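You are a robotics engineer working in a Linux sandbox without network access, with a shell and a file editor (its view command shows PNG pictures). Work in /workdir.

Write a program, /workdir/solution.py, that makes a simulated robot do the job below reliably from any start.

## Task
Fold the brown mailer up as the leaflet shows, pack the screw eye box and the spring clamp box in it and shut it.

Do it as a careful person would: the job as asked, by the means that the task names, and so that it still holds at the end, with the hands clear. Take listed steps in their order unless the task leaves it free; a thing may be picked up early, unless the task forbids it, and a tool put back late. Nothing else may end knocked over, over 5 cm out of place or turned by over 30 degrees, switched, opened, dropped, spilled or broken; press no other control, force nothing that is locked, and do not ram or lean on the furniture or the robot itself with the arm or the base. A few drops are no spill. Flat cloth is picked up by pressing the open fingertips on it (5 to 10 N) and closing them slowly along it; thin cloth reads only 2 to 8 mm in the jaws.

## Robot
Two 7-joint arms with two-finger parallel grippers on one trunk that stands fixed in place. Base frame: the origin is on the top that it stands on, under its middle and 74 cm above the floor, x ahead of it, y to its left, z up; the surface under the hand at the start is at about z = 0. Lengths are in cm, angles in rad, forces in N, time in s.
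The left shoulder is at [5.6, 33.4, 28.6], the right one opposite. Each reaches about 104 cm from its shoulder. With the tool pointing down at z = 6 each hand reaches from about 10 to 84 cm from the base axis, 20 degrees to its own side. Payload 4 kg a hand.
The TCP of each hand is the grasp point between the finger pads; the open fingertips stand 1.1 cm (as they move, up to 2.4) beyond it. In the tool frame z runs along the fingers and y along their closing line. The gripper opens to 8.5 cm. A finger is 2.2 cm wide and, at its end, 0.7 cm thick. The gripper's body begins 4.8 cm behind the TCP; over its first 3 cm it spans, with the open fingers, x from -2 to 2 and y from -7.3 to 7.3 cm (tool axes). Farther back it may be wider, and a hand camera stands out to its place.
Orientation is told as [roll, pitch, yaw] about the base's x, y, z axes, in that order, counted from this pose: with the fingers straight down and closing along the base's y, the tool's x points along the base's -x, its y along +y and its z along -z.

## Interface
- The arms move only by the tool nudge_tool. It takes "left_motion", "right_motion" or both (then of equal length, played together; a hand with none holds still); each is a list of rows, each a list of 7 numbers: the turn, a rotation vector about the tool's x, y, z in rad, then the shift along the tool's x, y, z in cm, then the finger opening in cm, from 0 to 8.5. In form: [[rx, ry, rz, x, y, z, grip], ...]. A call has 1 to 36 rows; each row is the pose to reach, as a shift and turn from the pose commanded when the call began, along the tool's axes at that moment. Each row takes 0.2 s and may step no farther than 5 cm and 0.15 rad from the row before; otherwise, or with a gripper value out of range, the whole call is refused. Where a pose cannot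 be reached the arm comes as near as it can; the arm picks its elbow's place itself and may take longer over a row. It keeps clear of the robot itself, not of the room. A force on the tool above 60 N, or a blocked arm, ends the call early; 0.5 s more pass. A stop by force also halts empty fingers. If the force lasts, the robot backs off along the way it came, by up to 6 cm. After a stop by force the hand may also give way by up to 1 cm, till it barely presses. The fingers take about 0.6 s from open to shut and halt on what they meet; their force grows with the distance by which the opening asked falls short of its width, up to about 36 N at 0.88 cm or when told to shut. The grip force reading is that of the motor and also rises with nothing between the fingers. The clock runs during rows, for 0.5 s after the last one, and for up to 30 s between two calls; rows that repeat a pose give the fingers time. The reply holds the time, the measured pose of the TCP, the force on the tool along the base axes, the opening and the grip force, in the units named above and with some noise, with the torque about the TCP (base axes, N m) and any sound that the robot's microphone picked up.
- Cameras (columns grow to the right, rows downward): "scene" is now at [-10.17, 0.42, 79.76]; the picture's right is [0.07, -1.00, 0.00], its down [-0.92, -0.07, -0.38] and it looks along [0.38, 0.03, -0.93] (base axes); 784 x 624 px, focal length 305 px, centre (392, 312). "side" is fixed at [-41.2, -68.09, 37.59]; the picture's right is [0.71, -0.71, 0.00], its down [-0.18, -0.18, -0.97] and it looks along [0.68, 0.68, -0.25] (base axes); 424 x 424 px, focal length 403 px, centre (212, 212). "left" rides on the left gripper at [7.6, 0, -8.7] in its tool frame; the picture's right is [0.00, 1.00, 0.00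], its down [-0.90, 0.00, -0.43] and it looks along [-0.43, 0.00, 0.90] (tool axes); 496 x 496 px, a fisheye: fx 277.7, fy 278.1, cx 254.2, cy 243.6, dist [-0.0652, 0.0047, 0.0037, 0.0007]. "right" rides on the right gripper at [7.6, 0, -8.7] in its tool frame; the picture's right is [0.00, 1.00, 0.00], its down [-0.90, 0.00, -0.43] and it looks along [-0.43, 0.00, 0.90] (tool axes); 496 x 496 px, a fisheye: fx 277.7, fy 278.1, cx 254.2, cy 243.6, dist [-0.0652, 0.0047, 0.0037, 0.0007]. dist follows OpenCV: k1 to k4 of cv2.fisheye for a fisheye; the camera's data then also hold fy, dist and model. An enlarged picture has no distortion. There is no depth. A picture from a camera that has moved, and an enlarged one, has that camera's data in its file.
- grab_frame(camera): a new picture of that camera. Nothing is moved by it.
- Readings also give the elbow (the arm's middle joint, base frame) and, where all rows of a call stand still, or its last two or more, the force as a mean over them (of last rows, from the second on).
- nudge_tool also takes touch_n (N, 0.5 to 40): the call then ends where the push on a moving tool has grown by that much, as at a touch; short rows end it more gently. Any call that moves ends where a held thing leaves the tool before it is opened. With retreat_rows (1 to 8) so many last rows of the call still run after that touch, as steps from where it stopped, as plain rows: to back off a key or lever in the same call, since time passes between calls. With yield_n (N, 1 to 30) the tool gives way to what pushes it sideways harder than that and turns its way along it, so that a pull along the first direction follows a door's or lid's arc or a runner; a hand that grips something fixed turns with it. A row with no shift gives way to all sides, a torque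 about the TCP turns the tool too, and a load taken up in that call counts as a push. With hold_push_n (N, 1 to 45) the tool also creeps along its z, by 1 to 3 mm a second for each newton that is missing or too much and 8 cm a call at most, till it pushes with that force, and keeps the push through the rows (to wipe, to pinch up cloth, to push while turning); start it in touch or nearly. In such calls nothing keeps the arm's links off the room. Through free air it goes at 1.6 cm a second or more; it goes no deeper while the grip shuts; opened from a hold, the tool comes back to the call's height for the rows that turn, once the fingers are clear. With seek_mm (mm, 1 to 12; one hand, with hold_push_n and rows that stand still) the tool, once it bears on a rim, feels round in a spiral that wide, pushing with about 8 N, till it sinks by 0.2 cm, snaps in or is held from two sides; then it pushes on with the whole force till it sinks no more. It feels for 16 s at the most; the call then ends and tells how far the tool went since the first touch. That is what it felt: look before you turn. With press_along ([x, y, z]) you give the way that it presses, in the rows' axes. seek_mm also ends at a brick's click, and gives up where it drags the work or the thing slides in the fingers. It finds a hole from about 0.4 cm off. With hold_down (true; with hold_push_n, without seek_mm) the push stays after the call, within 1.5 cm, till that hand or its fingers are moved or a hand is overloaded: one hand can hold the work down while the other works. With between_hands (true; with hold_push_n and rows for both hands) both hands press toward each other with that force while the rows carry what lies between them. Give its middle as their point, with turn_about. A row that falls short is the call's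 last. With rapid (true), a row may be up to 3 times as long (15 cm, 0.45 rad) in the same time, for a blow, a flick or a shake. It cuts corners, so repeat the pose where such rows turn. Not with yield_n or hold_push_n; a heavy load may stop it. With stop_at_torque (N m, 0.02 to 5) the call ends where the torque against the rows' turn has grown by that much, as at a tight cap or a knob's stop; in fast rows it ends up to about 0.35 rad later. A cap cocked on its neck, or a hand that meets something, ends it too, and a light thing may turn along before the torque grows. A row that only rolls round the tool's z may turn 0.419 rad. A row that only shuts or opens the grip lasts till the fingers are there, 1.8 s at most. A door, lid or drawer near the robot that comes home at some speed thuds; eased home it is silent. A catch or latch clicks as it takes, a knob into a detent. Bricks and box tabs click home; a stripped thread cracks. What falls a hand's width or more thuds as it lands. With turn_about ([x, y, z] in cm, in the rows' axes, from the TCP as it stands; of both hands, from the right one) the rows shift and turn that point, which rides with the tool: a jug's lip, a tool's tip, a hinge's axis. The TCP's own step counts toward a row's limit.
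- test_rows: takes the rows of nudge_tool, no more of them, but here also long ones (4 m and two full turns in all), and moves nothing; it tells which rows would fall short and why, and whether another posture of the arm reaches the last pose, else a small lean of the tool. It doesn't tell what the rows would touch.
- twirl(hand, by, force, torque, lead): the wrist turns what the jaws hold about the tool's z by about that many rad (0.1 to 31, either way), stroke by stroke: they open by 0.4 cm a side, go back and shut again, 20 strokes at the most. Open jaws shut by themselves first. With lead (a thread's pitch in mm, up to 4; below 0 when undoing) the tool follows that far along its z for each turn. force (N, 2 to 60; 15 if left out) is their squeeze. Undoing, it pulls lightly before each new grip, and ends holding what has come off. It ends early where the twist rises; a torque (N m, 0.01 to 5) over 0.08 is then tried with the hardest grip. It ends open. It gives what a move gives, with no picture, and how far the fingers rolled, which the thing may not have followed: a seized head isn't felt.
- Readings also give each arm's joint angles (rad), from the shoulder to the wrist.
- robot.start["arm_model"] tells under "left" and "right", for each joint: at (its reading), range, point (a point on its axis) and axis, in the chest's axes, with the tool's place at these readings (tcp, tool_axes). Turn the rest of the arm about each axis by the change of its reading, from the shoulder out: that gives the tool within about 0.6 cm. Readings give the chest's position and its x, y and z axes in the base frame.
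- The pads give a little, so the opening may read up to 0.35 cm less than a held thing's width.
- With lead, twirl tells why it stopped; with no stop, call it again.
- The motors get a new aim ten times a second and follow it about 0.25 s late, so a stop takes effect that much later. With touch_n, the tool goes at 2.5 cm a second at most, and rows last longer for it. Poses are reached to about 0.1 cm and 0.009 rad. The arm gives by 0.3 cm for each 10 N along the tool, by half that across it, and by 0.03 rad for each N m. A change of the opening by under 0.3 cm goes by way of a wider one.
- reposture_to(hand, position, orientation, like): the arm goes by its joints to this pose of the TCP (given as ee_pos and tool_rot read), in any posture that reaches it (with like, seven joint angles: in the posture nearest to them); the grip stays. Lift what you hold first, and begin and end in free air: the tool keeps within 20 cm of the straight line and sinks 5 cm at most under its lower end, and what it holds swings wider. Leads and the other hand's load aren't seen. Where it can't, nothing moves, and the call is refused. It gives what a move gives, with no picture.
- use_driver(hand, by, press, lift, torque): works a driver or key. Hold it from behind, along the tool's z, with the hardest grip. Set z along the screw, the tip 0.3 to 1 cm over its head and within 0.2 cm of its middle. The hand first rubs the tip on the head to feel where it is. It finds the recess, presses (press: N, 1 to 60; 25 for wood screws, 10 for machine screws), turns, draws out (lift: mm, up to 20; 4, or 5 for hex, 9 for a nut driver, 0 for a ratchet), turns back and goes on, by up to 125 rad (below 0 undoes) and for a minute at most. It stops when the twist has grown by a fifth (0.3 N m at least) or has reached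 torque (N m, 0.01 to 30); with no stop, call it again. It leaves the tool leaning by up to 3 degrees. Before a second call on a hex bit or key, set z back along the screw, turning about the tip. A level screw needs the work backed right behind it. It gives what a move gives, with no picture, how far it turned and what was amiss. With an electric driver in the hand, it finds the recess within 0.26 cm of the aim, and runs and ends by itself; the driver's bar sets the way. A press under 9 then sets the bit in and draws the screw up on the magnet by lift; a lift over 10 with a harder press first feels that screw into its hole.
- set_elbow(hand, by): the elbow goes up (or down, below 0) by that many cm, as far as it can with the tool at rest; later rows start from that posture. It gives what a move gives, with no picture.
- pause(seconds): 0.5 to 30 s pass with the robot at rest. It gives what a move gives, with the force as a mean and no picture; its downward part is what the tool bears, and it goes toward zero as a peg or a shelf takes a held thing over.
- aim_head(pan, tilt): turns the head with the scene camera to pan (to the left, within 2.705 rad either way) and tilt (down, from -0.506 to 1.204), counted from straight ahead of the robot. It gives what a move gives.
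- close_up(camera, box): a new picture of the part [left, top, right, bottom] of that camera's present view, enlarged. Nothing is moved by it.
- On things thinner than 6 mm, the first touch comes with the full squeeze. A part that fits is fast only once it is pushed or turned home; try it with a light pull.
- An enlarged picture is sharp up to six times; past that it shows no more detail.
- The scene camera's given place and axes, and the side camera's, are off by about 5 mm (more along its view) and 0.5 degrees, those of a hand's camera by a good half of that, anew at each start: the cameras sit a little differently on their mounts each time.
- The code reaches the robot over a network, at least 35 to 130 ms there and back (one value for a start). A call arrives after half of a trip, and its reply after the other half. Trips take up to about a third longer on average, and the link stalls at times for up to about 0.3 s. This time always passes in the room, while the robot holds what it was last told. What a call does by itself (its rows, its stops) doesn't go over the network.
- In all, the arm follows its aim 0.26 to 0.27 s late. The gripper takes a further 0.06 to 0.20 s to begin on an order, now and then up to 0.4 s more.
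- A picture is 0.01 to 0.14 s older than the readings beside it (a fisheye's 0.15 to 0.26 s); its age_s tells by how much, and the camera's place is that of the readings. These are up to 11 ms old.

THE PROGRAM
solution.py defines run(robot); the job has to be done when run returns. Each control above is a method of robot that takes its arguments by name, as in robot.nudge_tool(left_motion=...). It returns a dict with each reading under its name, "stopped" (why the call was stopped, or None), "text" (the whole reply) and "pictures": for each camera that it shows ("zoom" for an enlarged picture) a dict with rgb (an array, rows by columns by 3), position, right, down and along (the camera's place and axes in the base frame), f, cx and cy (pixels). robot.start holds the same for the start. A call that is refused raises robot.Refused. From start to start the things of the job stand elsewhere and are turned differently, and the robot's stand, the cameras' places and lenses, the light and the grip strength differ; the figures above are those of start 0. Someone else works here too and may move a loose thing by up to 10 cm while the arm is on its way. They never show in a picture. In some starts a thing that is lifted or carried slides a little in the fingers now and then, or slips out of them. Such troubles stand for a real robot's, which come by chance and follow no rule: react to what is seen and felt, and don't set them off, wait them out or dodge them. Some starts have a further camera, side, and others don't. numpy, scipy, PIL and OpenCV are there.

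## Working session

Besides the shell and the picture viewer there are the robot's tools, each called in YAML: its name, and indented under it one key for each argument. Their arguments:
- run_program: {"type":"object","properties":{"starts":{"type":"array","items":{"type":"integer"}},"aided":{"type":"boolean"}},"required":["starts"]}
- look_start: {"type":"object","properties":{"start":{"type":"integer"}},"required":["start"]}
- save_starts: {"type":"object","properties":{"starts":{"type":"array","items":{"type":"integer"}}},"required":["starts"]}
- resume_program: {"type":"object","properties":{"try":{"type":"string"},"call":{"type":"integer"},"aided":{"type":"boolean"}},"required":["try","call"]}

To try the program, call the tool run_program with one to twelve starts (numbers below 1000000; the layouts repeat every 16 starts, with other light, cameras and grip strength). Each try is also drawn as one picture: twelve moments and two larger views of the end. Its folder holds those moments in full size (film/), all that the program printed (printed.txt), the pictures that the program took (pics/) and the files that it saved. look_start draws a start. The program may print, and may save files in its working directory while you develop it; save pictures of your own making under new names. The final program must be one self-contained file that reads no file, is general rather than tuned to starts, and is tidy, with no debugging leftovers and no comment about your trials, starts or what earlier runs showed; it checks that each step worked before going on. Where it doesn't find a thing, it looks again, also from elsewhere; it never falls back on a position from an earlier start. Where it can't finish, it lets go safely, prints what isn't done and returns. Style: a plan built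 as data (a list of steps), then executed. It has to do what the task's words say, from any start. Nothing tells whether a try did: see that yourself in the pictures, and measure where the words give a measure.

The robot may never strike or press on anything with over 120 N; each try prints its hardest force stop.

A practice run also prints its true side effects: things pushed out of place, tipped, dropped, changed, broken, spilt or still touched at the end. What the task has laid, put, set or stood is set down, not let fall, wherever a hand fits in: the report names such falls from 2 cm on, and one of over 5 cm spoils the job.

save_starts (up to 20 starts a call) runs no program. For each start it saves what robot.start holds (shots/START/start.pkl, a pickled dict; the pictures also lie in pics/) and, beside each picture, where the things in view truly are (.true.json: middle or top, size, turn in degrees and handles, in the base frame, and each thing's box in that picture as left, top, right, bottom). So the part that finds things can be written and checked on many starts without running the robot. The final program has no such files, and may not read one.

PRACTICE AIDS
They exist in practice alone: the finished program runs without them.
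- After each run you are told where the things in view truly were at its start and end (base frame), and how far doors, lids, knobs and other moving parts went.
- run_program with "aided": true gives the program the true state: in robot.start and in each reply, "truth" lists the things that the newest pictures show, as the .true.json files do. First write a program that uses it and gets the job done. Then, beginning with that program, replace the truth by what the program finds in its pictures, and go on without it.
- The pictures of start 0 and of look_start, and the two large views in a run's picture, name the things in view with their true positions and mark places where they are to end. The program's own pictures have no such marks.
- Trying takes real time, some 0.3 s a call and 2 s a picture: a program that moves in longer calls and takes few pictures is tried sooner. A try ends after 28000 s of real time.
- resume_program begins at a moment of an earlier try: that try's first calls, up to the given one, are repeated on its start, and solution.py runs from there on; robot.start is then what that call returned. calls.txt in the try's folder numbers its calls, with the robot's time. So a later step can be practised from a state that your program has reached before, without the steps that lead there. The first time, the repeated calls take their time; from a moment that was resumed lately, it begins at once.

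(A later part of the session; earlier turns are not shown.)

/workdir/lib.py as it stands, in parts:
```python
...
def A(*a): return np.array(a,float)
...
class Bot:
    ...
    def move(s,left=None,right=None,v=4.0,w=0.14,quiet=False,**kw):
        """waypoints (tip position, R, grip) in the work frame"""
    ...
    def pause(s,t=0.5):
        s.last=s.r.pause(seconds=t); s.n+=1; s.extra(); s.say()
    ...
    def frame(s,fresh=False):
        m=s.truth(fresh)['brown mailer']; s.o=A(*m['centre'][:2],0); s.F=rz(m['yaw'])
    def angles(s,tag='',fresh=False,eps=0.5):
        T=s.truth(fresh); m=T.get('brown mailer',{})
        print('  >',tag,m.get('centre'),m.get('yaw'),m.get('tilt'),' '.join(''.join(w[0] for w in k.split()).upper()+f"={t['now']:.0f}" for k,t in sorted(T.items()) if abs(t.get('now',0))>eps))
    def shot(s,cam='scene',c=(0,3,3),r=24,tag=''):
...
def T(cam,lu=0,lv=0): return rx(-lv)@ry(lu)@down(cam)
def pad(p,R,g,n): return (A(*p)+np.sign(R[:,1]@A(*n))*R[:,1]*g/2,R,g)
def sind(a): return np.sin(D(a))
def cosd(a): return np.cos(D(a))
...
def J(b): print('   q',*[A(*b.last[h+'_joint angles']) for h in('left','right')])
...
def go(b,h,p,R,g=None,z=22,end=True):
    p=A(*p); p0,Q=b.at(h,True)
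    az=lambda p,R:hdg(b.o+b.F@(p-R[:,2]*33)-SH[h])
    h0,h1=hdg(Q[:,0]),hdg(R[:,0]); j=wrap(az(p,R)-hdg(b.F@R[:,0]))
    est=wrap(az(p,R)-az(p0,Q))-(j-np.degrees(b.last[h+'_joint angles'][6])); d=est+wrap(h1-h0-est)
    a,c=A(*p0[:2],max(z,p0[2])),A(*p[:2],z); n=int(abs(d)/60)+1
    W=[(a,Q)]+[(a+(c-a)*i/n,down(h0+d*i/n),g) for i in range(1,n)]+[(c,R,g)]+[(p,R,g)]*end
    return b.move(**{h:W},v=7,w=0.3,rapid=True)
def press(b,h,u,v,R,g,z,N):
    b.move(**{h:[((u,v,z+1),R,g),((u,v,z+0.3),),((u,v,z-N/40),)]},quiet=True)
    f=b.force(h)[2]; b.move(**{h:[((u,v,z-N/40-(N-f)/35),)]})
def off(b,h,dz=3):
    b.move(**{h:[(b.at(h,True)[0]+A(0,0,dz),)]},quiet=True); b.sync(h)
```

```bash
cd /workdir && cat lib.py && cat geo.py && cat t1.py
```

```text
import numpy as np, cv2, json
from scipy.spatial.transform import Rotation as Rot
np.set_printoptions(precision=2,suppress=True,linewidth=200)
R0=np.diag([-1.,1,-1]); D=np.radians
def A(*a): return np.array(a,float)
def rz(a): return Rot.from_euler('z',a,degrees=True).as_matrix()
def ry(a): return Rot.from_euler('y',a,degrees=True).as_matrix()
def rx(a): return Rot.from_euler('x',a,degrees=True).as_matrix()
def tip(g): return 1.1+np.sqrt(5.75**2-(g/2-0.57)**2)-4.42
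def down(cam): return rz(cam+180)@R0   # camera toward heading cam
class Bot:
    def __init__(s,robot):
        s.r=robot; s.last=robot.start; s.cmd={}; s.g={}
        s.o=A(0,0,0); s.F=np.eye(3); s.n=0; s.shots=[]
        for h in('left','right'):
            s.sync(h); s.g[h]=float(np.clip(s.last[h+'_grip_width'],0,8.5))
            if s.last[h+'_gripper_force']>8 or s.g[h]<0.15: s.g[h]=0.
    def meas(s,h):
        return A(*s.last[h+'_ee_pos']),Rot.from_euler('xyz',s.last[h+'_tool_rot']).as_matrix()@R0
    def sync(s,h): s.cmd[h]=s.meas(h)
    def force(s,h): return s.F.T@A(*s.last[h+'_ft_force'])
    def at(s,h,cmd=False):
        p,R=s.cmd[h] if cmd else s.meas(h)
        return s.F.T@(p+R[:,2]*tip(s.g[h])-s.o), s.F.T@R
    def move(s,left=None,right=None,v=4.0,w=0.14,quiet=False,**kw):
        """waypoints (tip position, R, grip) in the work frame"""
        W={h:x for h,x in(('left',left),('right',right)) if x is not None}
        W={h:([x] if isinstance(x,tuple) else list(x)) for h,x in W.items()}
        n=max(len(x) for x in W.values())
        cur={h:(*s.at(h,True),s.g[h]) for h in W}; rows={h:[] for h in W}
        for i in range(n):
            nx={}
            for h in W:
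                q=W[h][min(i,len(W[h])-1)]; q=tuple(q)+(None,)*(3-len(q))
                nx[h]=tuple(c if a is None else (np.array(a,float)) for a,c in zip(q,cur[h]))
            rv={h:Rot.from_matrix(cur[h][1].T@nx[h][1]).as_rotvec() for h in W}
            k=max(max(int(np.ceil(np.linalg.norm(nx[h][0]-cur[h][0])/v-1e-6)),int(np.ceil(np.linalg.norm(rv[h])/w)),int(np.ceil(abs(nx[h][2]-cur[h][2])/3)),1) for h in W)
            for j in range(1,k+1):
                t=j/k
                for h in W:
                    g=float(cur[h][2]*(1-t)+nx[h][2]*t); R=s.F@cur[h][1]@Rot.from_rotvec(rv[h]*t).as_matrix()
                    rows[h].append((s.o+s.F@(cur[h][0]*(1-t)+nx[h][0]*t)-R[:,2]*tip(g),R,g))
            cur=nx
        N=len(next(iter(rows.values())))
        for a in range(0,N,36):
            arg={}
            for h in W:
                p0,Q=s.cmd[h]
                arg[h+'_motion']=[[*map(float,Rot.from_matrix(Q.T@R).as_rotvec()),*map(float,Q.T@(p-p0)),float(np.clip(g,0,8.5))] for p,R,g in rows[h][a:a+36]]
            s.last=s.r.nudge_tool(**arg,**kw); s.n+=1
            old=dict(s.cmd)
            for h in W:
                p,R,g=rows[h][a:a+36][-1]; s.cmd[h]=(p,R); s.g[h]=g
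            s.extra()
            if "on the row's line" in s.last['text']:
                for h in W:
                    P=[old[h]]+[r[:2] for r in rows[h][a:a+36]]; m=s.meas(h)[0]
                    C=[(P[i][0]*(1-t)+P[i+1][0]*t,P[i][1]@Rot.from_rotvec(Rot.from_matrix(P[i][1].T@P[i+1][1]).as_rotvec()*t).as_matrix()) for i in range(len(P)-1) for t in np.linspace(0,1,11)]
                    s.cmd[h]=min(C,key=lambda c:np.linalg.norm(c[0]-m))
            elif s.last['stopped'] or 'out of reach' in s.last['text'] or 'hold_push_n' in kw or 'yield_n' in kw:
                for h in W: s.sync(h)
            if s.last['stopped']: break
        if not quiet: s.say(*W)
        return s.last['stopped']
    def extra(s):
        for l in s.last['text'].split('\n'):
            if not l.startswith(('clock','left_','right_','chest','head pan','left joints','right joints','stops so far')): print('   !',l[:230])
    def say(s,*hs):
        print(f"#{s.n} t={s.last['clock']}",*[f"{h[0].upper()} {s.at(h)[0]} e{s.at(h)[0]-s.at(h,True)[0]} F{s.force(h).round(1)} g{s.last[h+'_grip_width']}" for h in hs or('left','right')])
    def pause(s,t=0.5):
        s.last=s.r.pause(seconds=t); s.n+=1; s.extra(); s.say()
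    def truth(s,fresh=False):
        if fresh: s.T=s.r.grab_frame(camera='scene')['truth']; s.n+=1
        else: s.T=s.last['truth']
        return {t['name'].replace('brown mailer ',''):t for t in s.T}
    def frame(s,fresh=False):
        m=s.truth(fresh)['brown mailer']; s.o=A(*m['centre'][:2],0); s.F=rz(m['yaw'])
    def angles(s,tag='',fresh=False,eps=0.5):
        T=s.truth(fresh); m=T.get('brown mailer',{})
        print('  >',tag,m.get('centre'),m.get('yaw'),m.get('tilt'),' '.join(''.join(w[0] for w in k.split()).upper()+f"={t['now']:.0f}" for k,t in sorted(T.items()) if abs(t.get('now',0))>eps))
    def shot(s,cam='scene',c=(0,3,3),r=24,tag=''):
        k=s.r.start['pictures'].get(cam) or s.__dict__.get('k'+cam)
        if k is None:
            k=s.__dict__['k'+cam]=s.r.grab_frame(camera=cam)['pictures'][cam]; s.n+=1
        if cam in('left','right'): im=s.r.grab_frame(camera=cam)['pictures'][cam]['rgb']
        else:
            P=s.o+s.F@A(*c)-k['position']; z=P@k['along']; x=P@k['right']/z*k['f']+k['cx']; y=P@k['down']/z*k['f']+k['cy']; d=r/z*k['f']
            H,Wd=k['rgb'].shape[:2]
            im=s.r.close_up(camera=cam,box=[int(max(0,x-d)),int(max(0,y-d*H/Wd)),int(min(Wd,x+d)),int(min(H,y+d*H/Wd))])['pictures']['zoom']['rgb']
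        s.n+=1
        im=cv2.resize(np.ascontiguousarray(im[...,::-1]),(int(400*im.shape[1]/im.shape[0]),400),interpolation=cv2.INTER_AREA)
        o=np.zeros((400,500,3),'u1'); o[:,:min(500,im.shape[1])]=im[:,:500]
        cv2.putText(o,f'{s.n} {tag}',(3,18),0,0.6,(0,255,255),2); s.shots.append(o)
        L=s.shots+[o*0]*(-len(s.shots)%3)
        cv2.imwrite('sheet.jpg',np.vstack([np.hstack(L[i:i+3]) for i in range(0,len(L),3)]))

def fing(p,R,g,side,off=0.):
    """waypoint that puts the inner tip edge of the finger on tool side +-y at p"""
    return (A(*p)-R[:,1]*side*(g/2+off),R,g)
def T(cam,lu=0,lv=0): return rx(-lv)@ry(lu)@down(cam)
def pad(p,R,g,n): return (A(*p)+np.sign(R[:,1]@A(*n))*R[:,1]*g/2,R,g)
def sind(a): return np.sin(D(a))
def cosd(a): return np.cos(D(a))
def hold(b,h,u,v,R,g=0,N=30,z=None):
    b.move(**{h:([((u,v,z),R,g)] if z else [])+[((u,v,1.5),R,g),((u,v,0.6),)]},quiet=True)
    b.move(**{h:[((u,v,0.2),)]*3},hold_push_n=N,hold_down=True)
def J(b): print('   q',*[A(*b.last[h+'_joint angles']) for h in('left','right')])
def carry(b,h,x,y,yaw,dz=0,**kw):
    p,R=b.at(h,True); y0=np.degrees(np.arctan2(b.F[1,0],b.F[0,0])); d=b.F.T@(A(x,y,0)-b.o); a=(yaw-y0+180)%360-180
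    b.move(**{h:[(d*t+rz(a*t)@p+A(0,0,dz*(t<1)),rz(a*t)@R) for t in np.linspace(0,1,2+int(abs(a)/7))]},**kw)
    b.o=A(x,y,0); b.F=rz(yaw)
SH={'left':A(6,33,28.6),'right':A(6,-33,28.6)}
def wrap(a): return (a+180)%360-180
def hdg(v): return np.degrees(np.arctan2(v[1],v[0]))
def go(b,h,p,R,g=None,z=22,end=True):
    p=A(*p); p0,Q=b.at(h,True)
    az=lambda p,R:hdg(b.o+b.F@(p-R[:,2]*33)-SH[h])
    h0,h1=hdg(Q[:,0]),hdg(R[:,0]); j=wrap(az(p,R)-hdg(b.F@R[:,0]))
    est=wrap(az(p,R)-az(p0,Q))-(j-np.degrees(b.last[h+'_joint angles'][6])); d=est+wrap(h1-h0-est)
    a,c=A(*p0[:2],max(z,p0[2])),A(*p[:2],z); n=int(abs(d)/60)+1
    W=[(a,Q)]+[(a+(c-a)*i/n,down(h0+d*i/n),g) for i in range(1,n)]+[(c,R,g)]+[(p,R,g)]*end
    return b.move(**{h:W},v=7,w=0.3,rapid=True)
def press(b,h,u,v,R,g,z,N):
    b.move(**{h:[((u,v,z+1),R,g),((u,v,z+0.3),),((u,v,z-N/40),)]},quiet=True)
    f=b.force(h)[2]; b.move(**{h:[((u,v,z-N/40-(N-f)/35),)]})
def off(b,h,dz=3):
    b.move(**{h:[(b.at(h,True)[0]+A(0,0,dz),)]},quiet=True); b.sync(h)
# offline geometry: card point cloud, hand distance field
from lib import *
I=np.interp
def poly(P,s=0.3):
    P=np.array(P,np.float32); lo,hi=P.min(0),P.max(0)
    G=[(x,y) for x in np.arange(lo[0],hi[0],s) for y in np.arange(lo[1],hi[1],s) if cv2.pointPolygonTest(P,(float(x),float(y)),False)>0]
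    for a,c in zip(P,np.roll(P,-1,0)): G+=list(np.linspace(a,c,int(np.linalg.norm(a-c)/s*1.5)+2))
    G=np.array(G); return np.c_[G,np.full(len(G),0.15)]
def rect(a,b,c,d): return [(a,c),(b,c),(b,d),(a,d)]
PAN={'B':(None,None,None,poly(rect(-9.3,9.3,-5.4,5.4))),
 'FW':('B',(0,-5.4),(-1,0),poly(rect(-9,9,-10.8,-5.4))),'BW':('B',(0,5.4),(1,0),poly(rect(-9,9,5.4,10.9))),
 'L':('BW',(0,10.9),(1,0),poly(rect(-8.2,8.2,10.9,21.3))),'TF':('L',(0,21.3),(1,0),poly([(-7.7,21.3),(7.7,21.3),(7.7,24.3),(7.1,25.4),(6,26),(-6,26),(-7.1,25.4),(-7.7,24.3)]))}
for n,s in(('R',1),('L',-1)):
    m=lambda P,t=1:poly([(s*x,t*y) for x,y in P]); ear=[(9,5.7),(13.85,5.7),(13.85,9.1),(11.4,10.5),(9,10.6)]
    PAN[n+'FE']=('FW',(s*9,0),(0,-s),m(ear,-1)); PAN[n+'BE']=('BW',(s*9,0),(0,-s),m(ear))
    PAN[n+'LW']=('L',(s*8.2,0),(0,-s),m([(8.2,11.1),(9.5,11.4),(10.5,12.2),(12.7,15.5),(12.7,18.9),(8.2,20.5)]))
    PAN[n+'OW']=('B',(s*9.3,0),(0,-s),m(rect(9.3,14.8,-5.5,5.5))); PAN[n+'WT']=(n+'OW',(s*14.8,0),(0,-s),m(rect(14.8,15.5,-5.3,5.3)))
    PAN[n+'IW']=(n+'WT',(s*15.5,0),(0,-s),m([(15.5,-5.1),(20.6,-4.8),(20.6,-3.8),(20.9,-3.8),(20.9,-1.85),(20.6,-1.85),(20.6,1.85),(20.9,1.85),(20.9,3.8),(20.6,3.8),(20.6,4.8),(15.5,5.1)]))
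def place(k,P,ang):
    while PAN[k][0]:
        par,o,ax,_=PAN[k]; o=A(*o,0.15); P=Rot.from_rotvec(A(*ax,0)*D(ang.get(k,0))).apply(P-o)+o; k=par
    return P
def card(**ang): return {k:place(k,v[3],ang) for k,v in PAN.items()}
def parts(g):
    t=tip(g); o=g/2; kn=(I(g,[0,4,8.5],[5.55,6.4,6.8]),I(g,[0,4,8.5],[8.9,9.7,10.0])); L={}
    for n,s in(('+',1),('-',-1)):
        L['pad'+n]=('b',(0,s*(o+.325),1.95),(1.1,.325,1.95)); L['fin'+n]=('b',(0,s*(o+.95),2.45),(.8,.3,1.75))
        L['fol'+n]=('c',(s*(o+.6),4.3),(s*(o+2.1),5),.55,1.35); L['cpl'+n]=('c',(s*(o+2.1),5),(s*kn[0],kn[1]),.6,1.4)
        L['ink'+n]=('c',(s*(o+.6),4.3),(s*1.3,7.5+t),.55,1.85); L['drv'+n]=('c',(s*kn[0],kn[1]),(s*3,8.5+t),.6,1.4)
    L['palm']=('c',(-1.3,7.6+t),(1.3,7.6+t),2.8,1.75); L['body']=('z',3.75,10.2+t,14+t); L['wrist']=('z',4.7,14+t,34+t)
    L['bbox']=('b',(-4.2,0,10.35+t),(1.1,1.7,1.85)); L['cam']=('b',(8.05,0,10.05+t),(1.65,1.7,1.65)); L['mod']=('b',(5.5,0,15.3+t),(2.2,4.3,1.3))
    return L
def sdf(P,p,R,g):
    Q=(P-p)@R*A(1,1,-1); out={}
    def comb(*d): d=np.stack(d,1); return np.linalg.norm(np.maximum(d,0),axis=1)+np.minimum(d.max(1),0)
    for k,q in parts(g).items():
        if q[0]=='b': out[k]=comb(*(abs(Q-q[1])-q[2]).T)
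        elif q[0]=='z': out[k]=comb(np.hypot(Q[:,0],Q[:,1])-q[1],abs(Q[:,2]-(q[2]+q[3])/2)-(q[3]-q[2])/2)
        else:
            a,c=A(*q[1]),A(*q[2]); t=np.clip((Q[:,1:]-a)@(c-a)/((c-a)@(c-a)),0,1)
            out[k]=comb(np.linalg.norm(Q[:,1:]-a-t[:,None]*(c-a),axis=1)-q[3],abs(Q[:,0])-q[4])
    return out
def near(wp,m=0.5,tag='',**ang):
    S=[]
    for k,P in card(**ang).items():
        for n,d in sdf(P,A(*wp[0]),wp[1],wp[2]).items():
            if d.min()-0.15<m: S.append(f'{k}/{n}:{d.min()-0.15:.1f}')
    print(tag,A(*wp[0]),*S)
from geo import *
def earpt(k,e,wall,d,s,offs):
    sg=1 if k[0]=='R' else -1; t=1 if k[1]=='B' else -1
    return place(k,A(sg*(9+d),t*(5.4+s),0.15-offs),{k:e,'FW':wall,'BW':wall})
for BW in(76,):
  for e in(-10,20,50,80,110,140,160):
    p=earpt('LBE',e,BW,3.4,2.2,1.3); p[2]=2.4
    near((p,T(180,-I(e,[40,100],[20,0]),-I(e,[10,80],[0,12])),0),0.6,e,FW=90,BW=BW,LBE=e,LLW=10)
for e in(-10,20,50,80,110,140,160):
    p=earpt('LFE',e,90,3.4,2.2,1.3); p[2]=2.4
    near((p,T(180,0,-5),0),0.6,e,FW=90,BW=76,LFE=e,LBE=90,LLW=10)
```

```bash
cd /workdir && ls; cat mk last; for r in 023 028 029; do echo ==== $r; sed -n '/^def run/,$p' runs/${r}_start2/solution.py; done; ls v start0/pics
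```

```text
__pycache__
e1.py
geo.py
last
lib.py
mk
pics
rect0.py
runs
shots
solution.py
start0
t1.py
tops.py
v
#!/bin/bash
cat lib.py "$@" > solution.py; python3 -m py_compile solution.py
#!/bin/bash
d=$(ls -d runs/* | sort -V | tail -1); date +%T; echo $d; tail -${1:-1} $d/calls.txt | cut -c1-50; cp $d/sheet.jpg v/sheet.jpg 2>/dev/null
==== 023
def run(robot):
    b=Bot(robot); b.frame(); g=5
    off(b,'left',4); b.frame()
    go(b,'left',(-6,-6.8,7),T(180),5,z=14); J(b)
    b.move(left=[((-6,-6.5,2),),((-6,-5.4,1.2),None,2),((-6,-5.4,1.2),None,0)],v=2); b.angles(); b.frame()
    carry(b,'left',27,5,165,v=3); b.angles(); b.frame(); H=b.at('left',True)[0]
    b.move(left=[(H+A(0,0,6),)]); b.angles(fresh=True)
    def W(v,z,hd=20,al=10):
        n=A(-sind(hd),cosd(hd),0); return pad((-10.5,v,z),rz(hd)@T(180,0,al),g,-n)
    go(b,'right',*W(20.7,5),z=12); b.move(right=[W(20.5,0.3),W(19.7,0.3)],v=2); b.angles(); print(b.truth()['left lid wing'])
    b.shot(); b.shot('side')
==== 028
def run(robot):
    b=Bot(robot); b.frame(); H,RH=b.at('left',True); I=np.interp
    def roll(a): P=A(14,0,0); return (P+ry(a)@(H-P),ry(a)@RH,0)
    def W(t,a,dl,push=0):
        s=t+a; R=T(180,0,I(s,[35,70],[18,4]))
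        E=A(-10.2,-5.4+10.8*cosd(t)+14.8*cosd(s)-push,0.15+10.8*sind(t)+14.8*sind(s))
        up=-R[:,2] if s<86 else A(0,cosd(s),sind(s))
        return pad(E-up*dl,R,I(s,[20,60],[8.5,5]),(0,-1,0))
    b.move(left=[roll(9)])
    go(b,'right',*W(7,0,1.8,-1.5),z=10); J(b)
    b.move(right=[W(7,0,1.8,0.2)],v=1.5); b.angles()
    b.move(left=[roll(5),roll(0)],right=[W(12,0,1.8,0.2),W(18,0,1.8,0.2)],v=2); b.angles()
    b.move(right=[W(25,0,1.8,0.2),W(32,3,1.8,0.2),W(38,6,2,0.1)],v=2.5); b.angles()
    for a in(20,35,50):
        b.move(right=[W(43,a-7,2.2),W(43,a,2.2)],v=2); b.angles(fresh=a>40)
    b.move(right=[W(43,30,2.2,-1),W(30,20,2,-2),W(15,10,1,-2),W(0,8,1.5,-2)]); b.angles('rest')
    b.move(left=[((-6,-6,1.5),None,5),((-6,-6.3,8),)],quiet=True); b.frame()
    go(b,'left',(0,-1,8),T(-90,0,-25),5,z=12); press(b,'left',0,-0.5,T(-90,0,-25),5,0.75,25); b.frame(); b.angles()
    for S in((10,17,24,31),(40,50,60,70),(80,90,100),(110,120)):
        b.move(right=[W(0,a,I(a,[30,80],[1.8,3]),-1*(a==10)) for a in S],v=3); b.angles(fresh=S[0]>60)
    b.pause(3); b.shot('side')
    b.move(right=[W(0,a,3) for a in(105,90,75,60)]+[W(0,50,1),W(0,50,-4)]); b.angles('rest',True)
==== 029
def run(robot):
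    b=Bot(robot); b.frame(); I=np.interp
    off(b,'left',8); b.move(right=[((-18,10,25),)],quiet=True); b.frame()
    go(b,'left',(4,-6.3,7),T(180),5,z=12)
    b.move(left=[((4,-6,1.5),),((4,-5.4,1.4),None,2),((4,-5.4,1.4),None,0)],v=3); b.frame()
    carry(b,'left',29,0,95,v=3); b.angles(); b.frame()
    b.move(left=[((4,-5.8,1.5),None,5),((4,-6.3,8),)],quiet=True)
    go(b,'left',(17.5,0,3),T(0),6,z=24); press(b,'left',17.5,0,T(0),6,0.3,25); b.frame(); b.angles(); J(b)
    def W(s,dl):
        E=A(-10.2,5.4+14.8*cosd(s),0.15+14.8*sind(s)); R=T(180,0,I(s,[90,120],[4,15]))
        up=-R[:,2] if s<86 else A(0,cosd(s),sind(s))
        return pad(E-up*dl,R,6,(0,-1,0))
    go(b,'right',*W(52,-3),z=24); b.move(right=[W(52,2.5)])
    for S in((65,80,95,110),(120,128),(134,139)):
        b.move(right=[W(a,I(a,[70,110],[2.5,4])) for a in S],v=3); b.angles(fresh=True)
    b.pause(3); b.shot('side')
    b.move(right=[W(a,3.5) for a in(125,105,90,72)]+[W(70,-4)]); b.angles('rest',True)
start0/pics:
000_left.json
000_left.png
000_right.json
000_right.png
000_scene.json
000_scene.png
000_side.json
000_side.png

v:
grip.png
m0.png
m1.png
rect.png
sheet.jpg
sides.png
tops.png
```

View /workdir/v/tops.png

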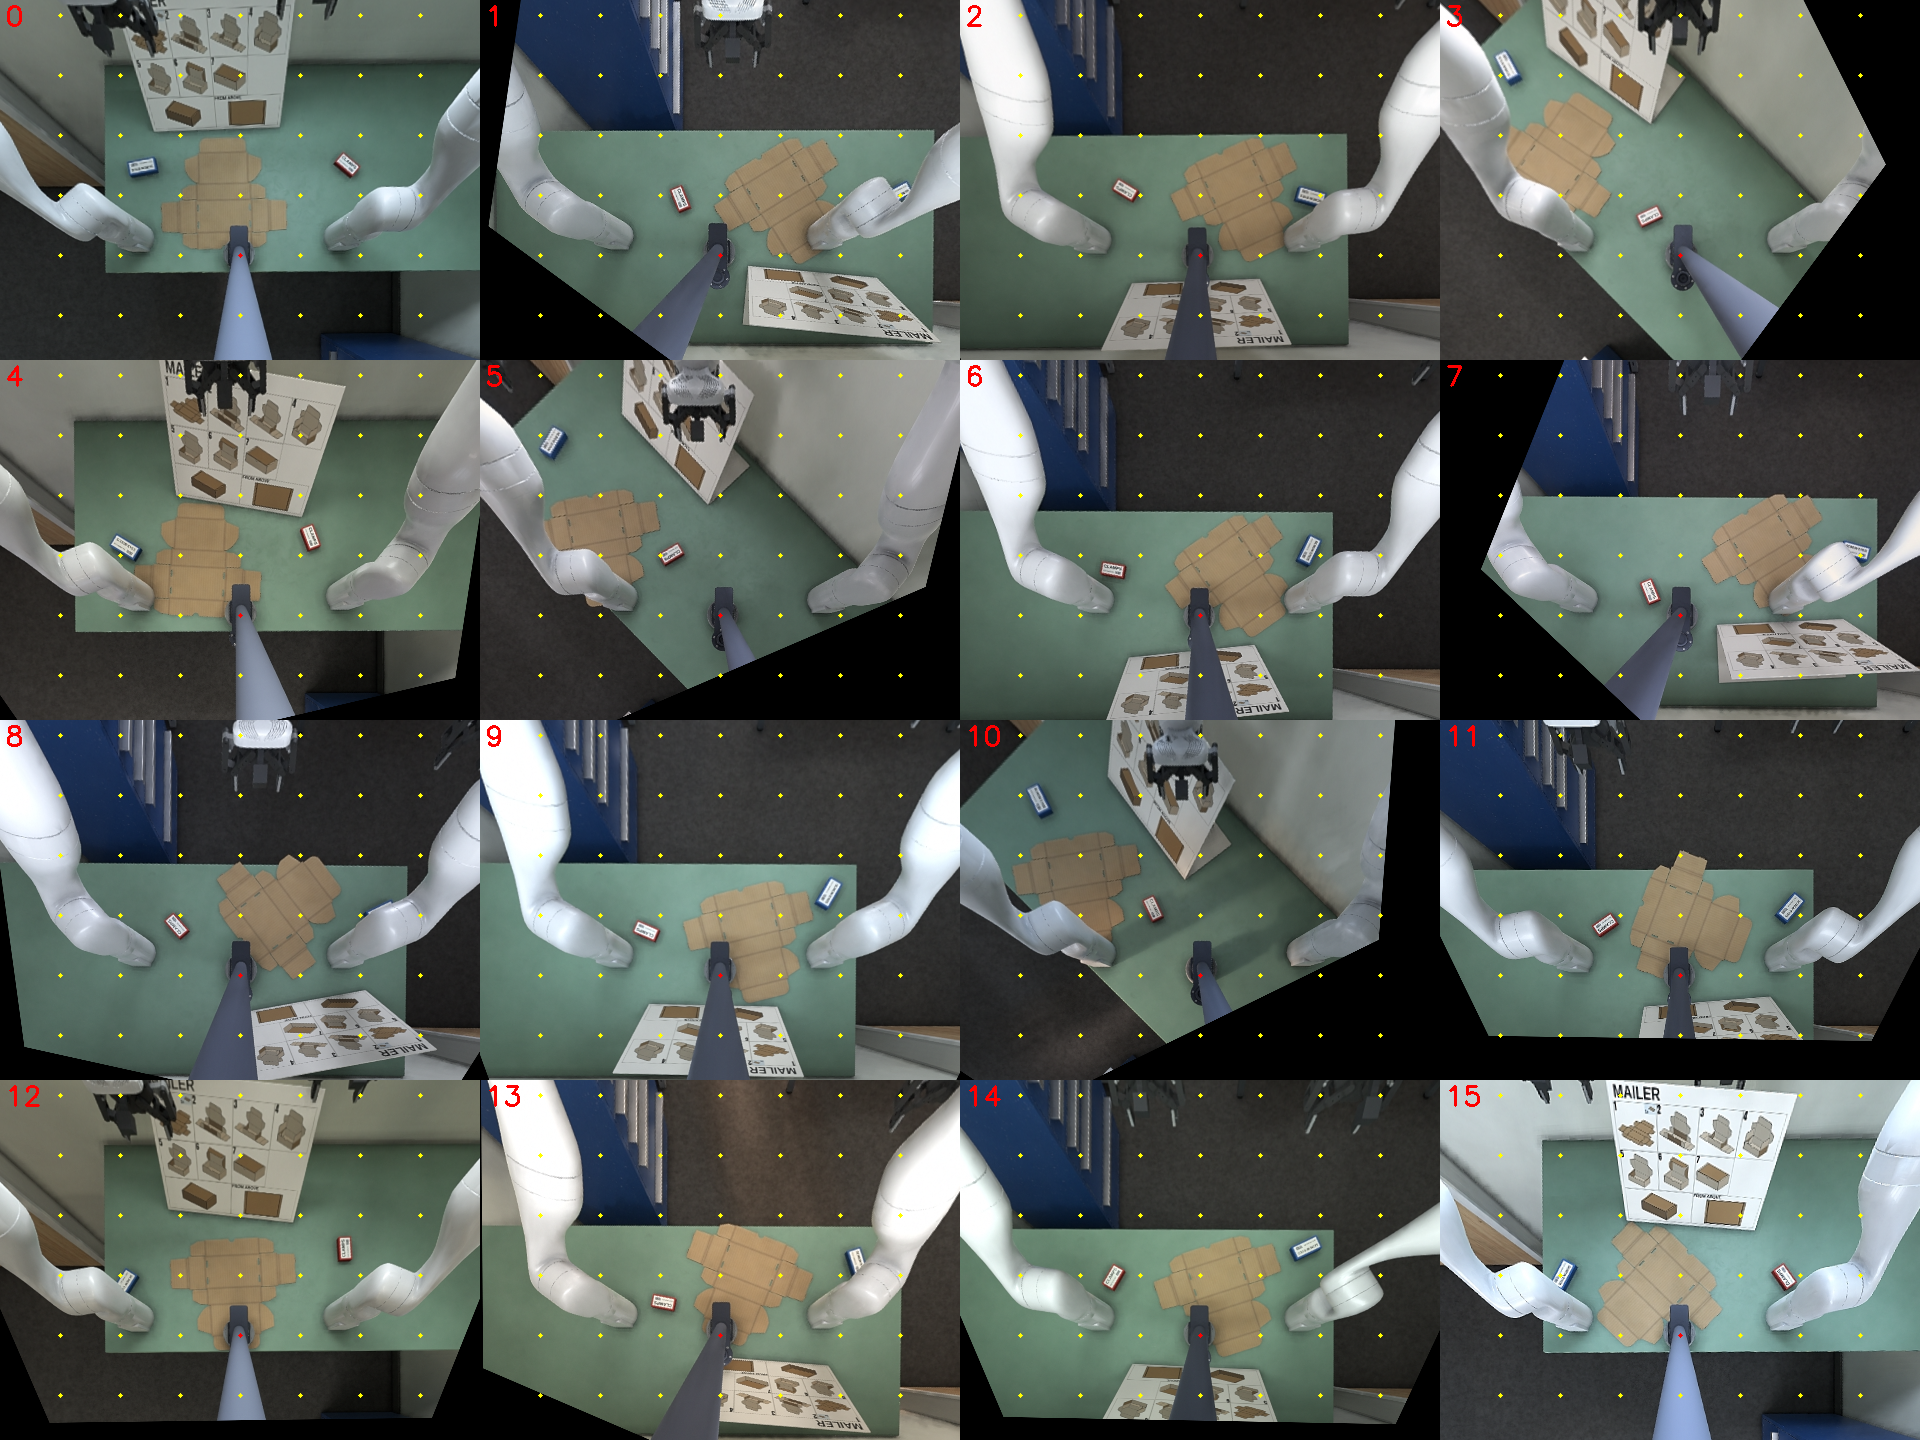

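View /workdir/start0/pics/000_scene.png

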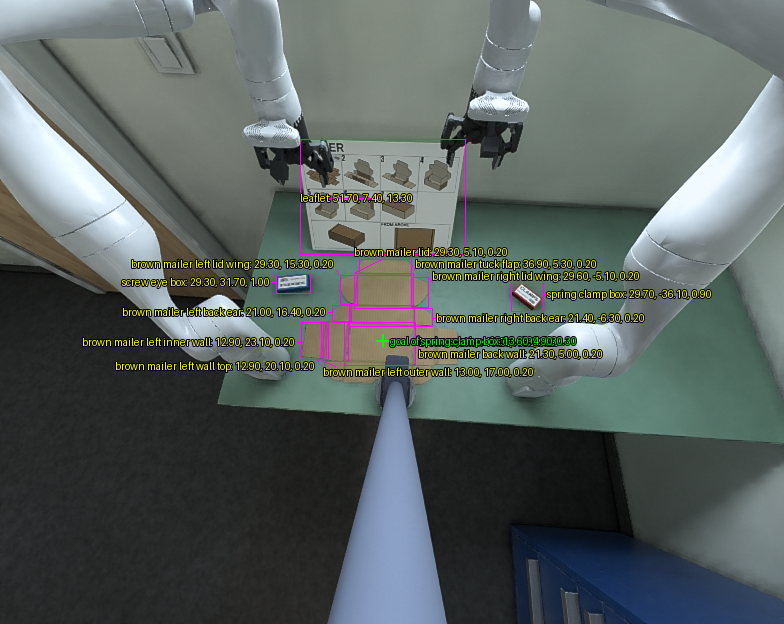

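View /workdir/v/sheet.jpg

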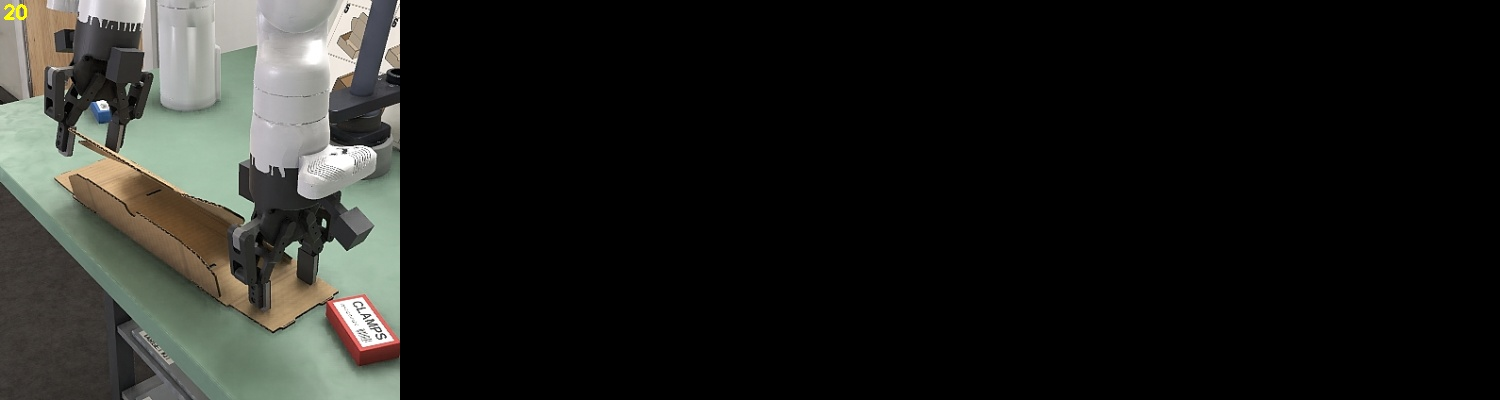

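```bash
cd /workdir && cat >> lib.py <<'E'
I=np.interp
def wallpt(t,th,u,s,n=0):
    """t=+1 back, -1 front; s up the wall, n toward the inside"""
    return A(u,t*(5.4+s*cosd(th)-n*sind(th)),0.15+s*sind(th)+n*cosd(th))
def earwp(sg,t,e,th,d=3.4,offs=1.3,z=2.4):
    p=wallpt(t,th,sg*(9+d*cosd(e)+offs*sind(e)),2.2,d*sind(e)-offs*cosd(e)); p[2]=z
    return (p,T(90-90*sg,sg*I(e,[40,100],[20,0]),-I(e,[10,80],[0,12])) if t>0 else T(90-90*sg,0,-5),0)
E
cat > e1.py <<'E'
def run(robot):
    b=Bot(robot); b.frame()
    b.move(left=[((18.5,0,3),T(0,14),6)],quiet=True); press(b,'left',18.5,0,T(0,14),6,0.5,25); b.frame(); b.angles(); J(b)
    def W(s,dl):
        E=A(-10.2,5.4+14.8*cosd(s),0.15+14.8*sind(s)); R=T(180,0,I(s,[90,120],[4,15]))
        up=-R[:,2] if s<86 else A(0,cosd(s),sind(s))
        return pad(E-up*dl,R,6,(0,-1,0))
    go(b,'right',*W(52,-3),z=24); b.move(right=[W(52,2.5)])
    for S in((65,80,95,110,120,128),(134,139)):
        b.move(right=[W(a,I(a,[70,110],[2.5,4])) for a in S],v=3); b.angles(fresh=True)
    b.pause(6)
    for S in((125,105),(90,78)):
        b.move(right=[W(a,3.5) for a in S]); b.angles(fresh=True)
    b.move(right=[W(76,-4)]); b.angles('rest',True)
    off(b,'left',8); b.move(right=[((-20,6,20),)],quiet=True); b.frame(True)
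    b.move(left=[((17,-6.3,9),T(0,15),5),((6.5,-6.3,8),),((6.5,-6,1.6),),((6.5,-5.4,1.5),None,2),((6.5,-5.4,1.5),None,0)]); b.frame(); b.angles(); J(b)
    b.shot(); b.shot('side')
E
./mk e1.py
```

```text
(no output)
```

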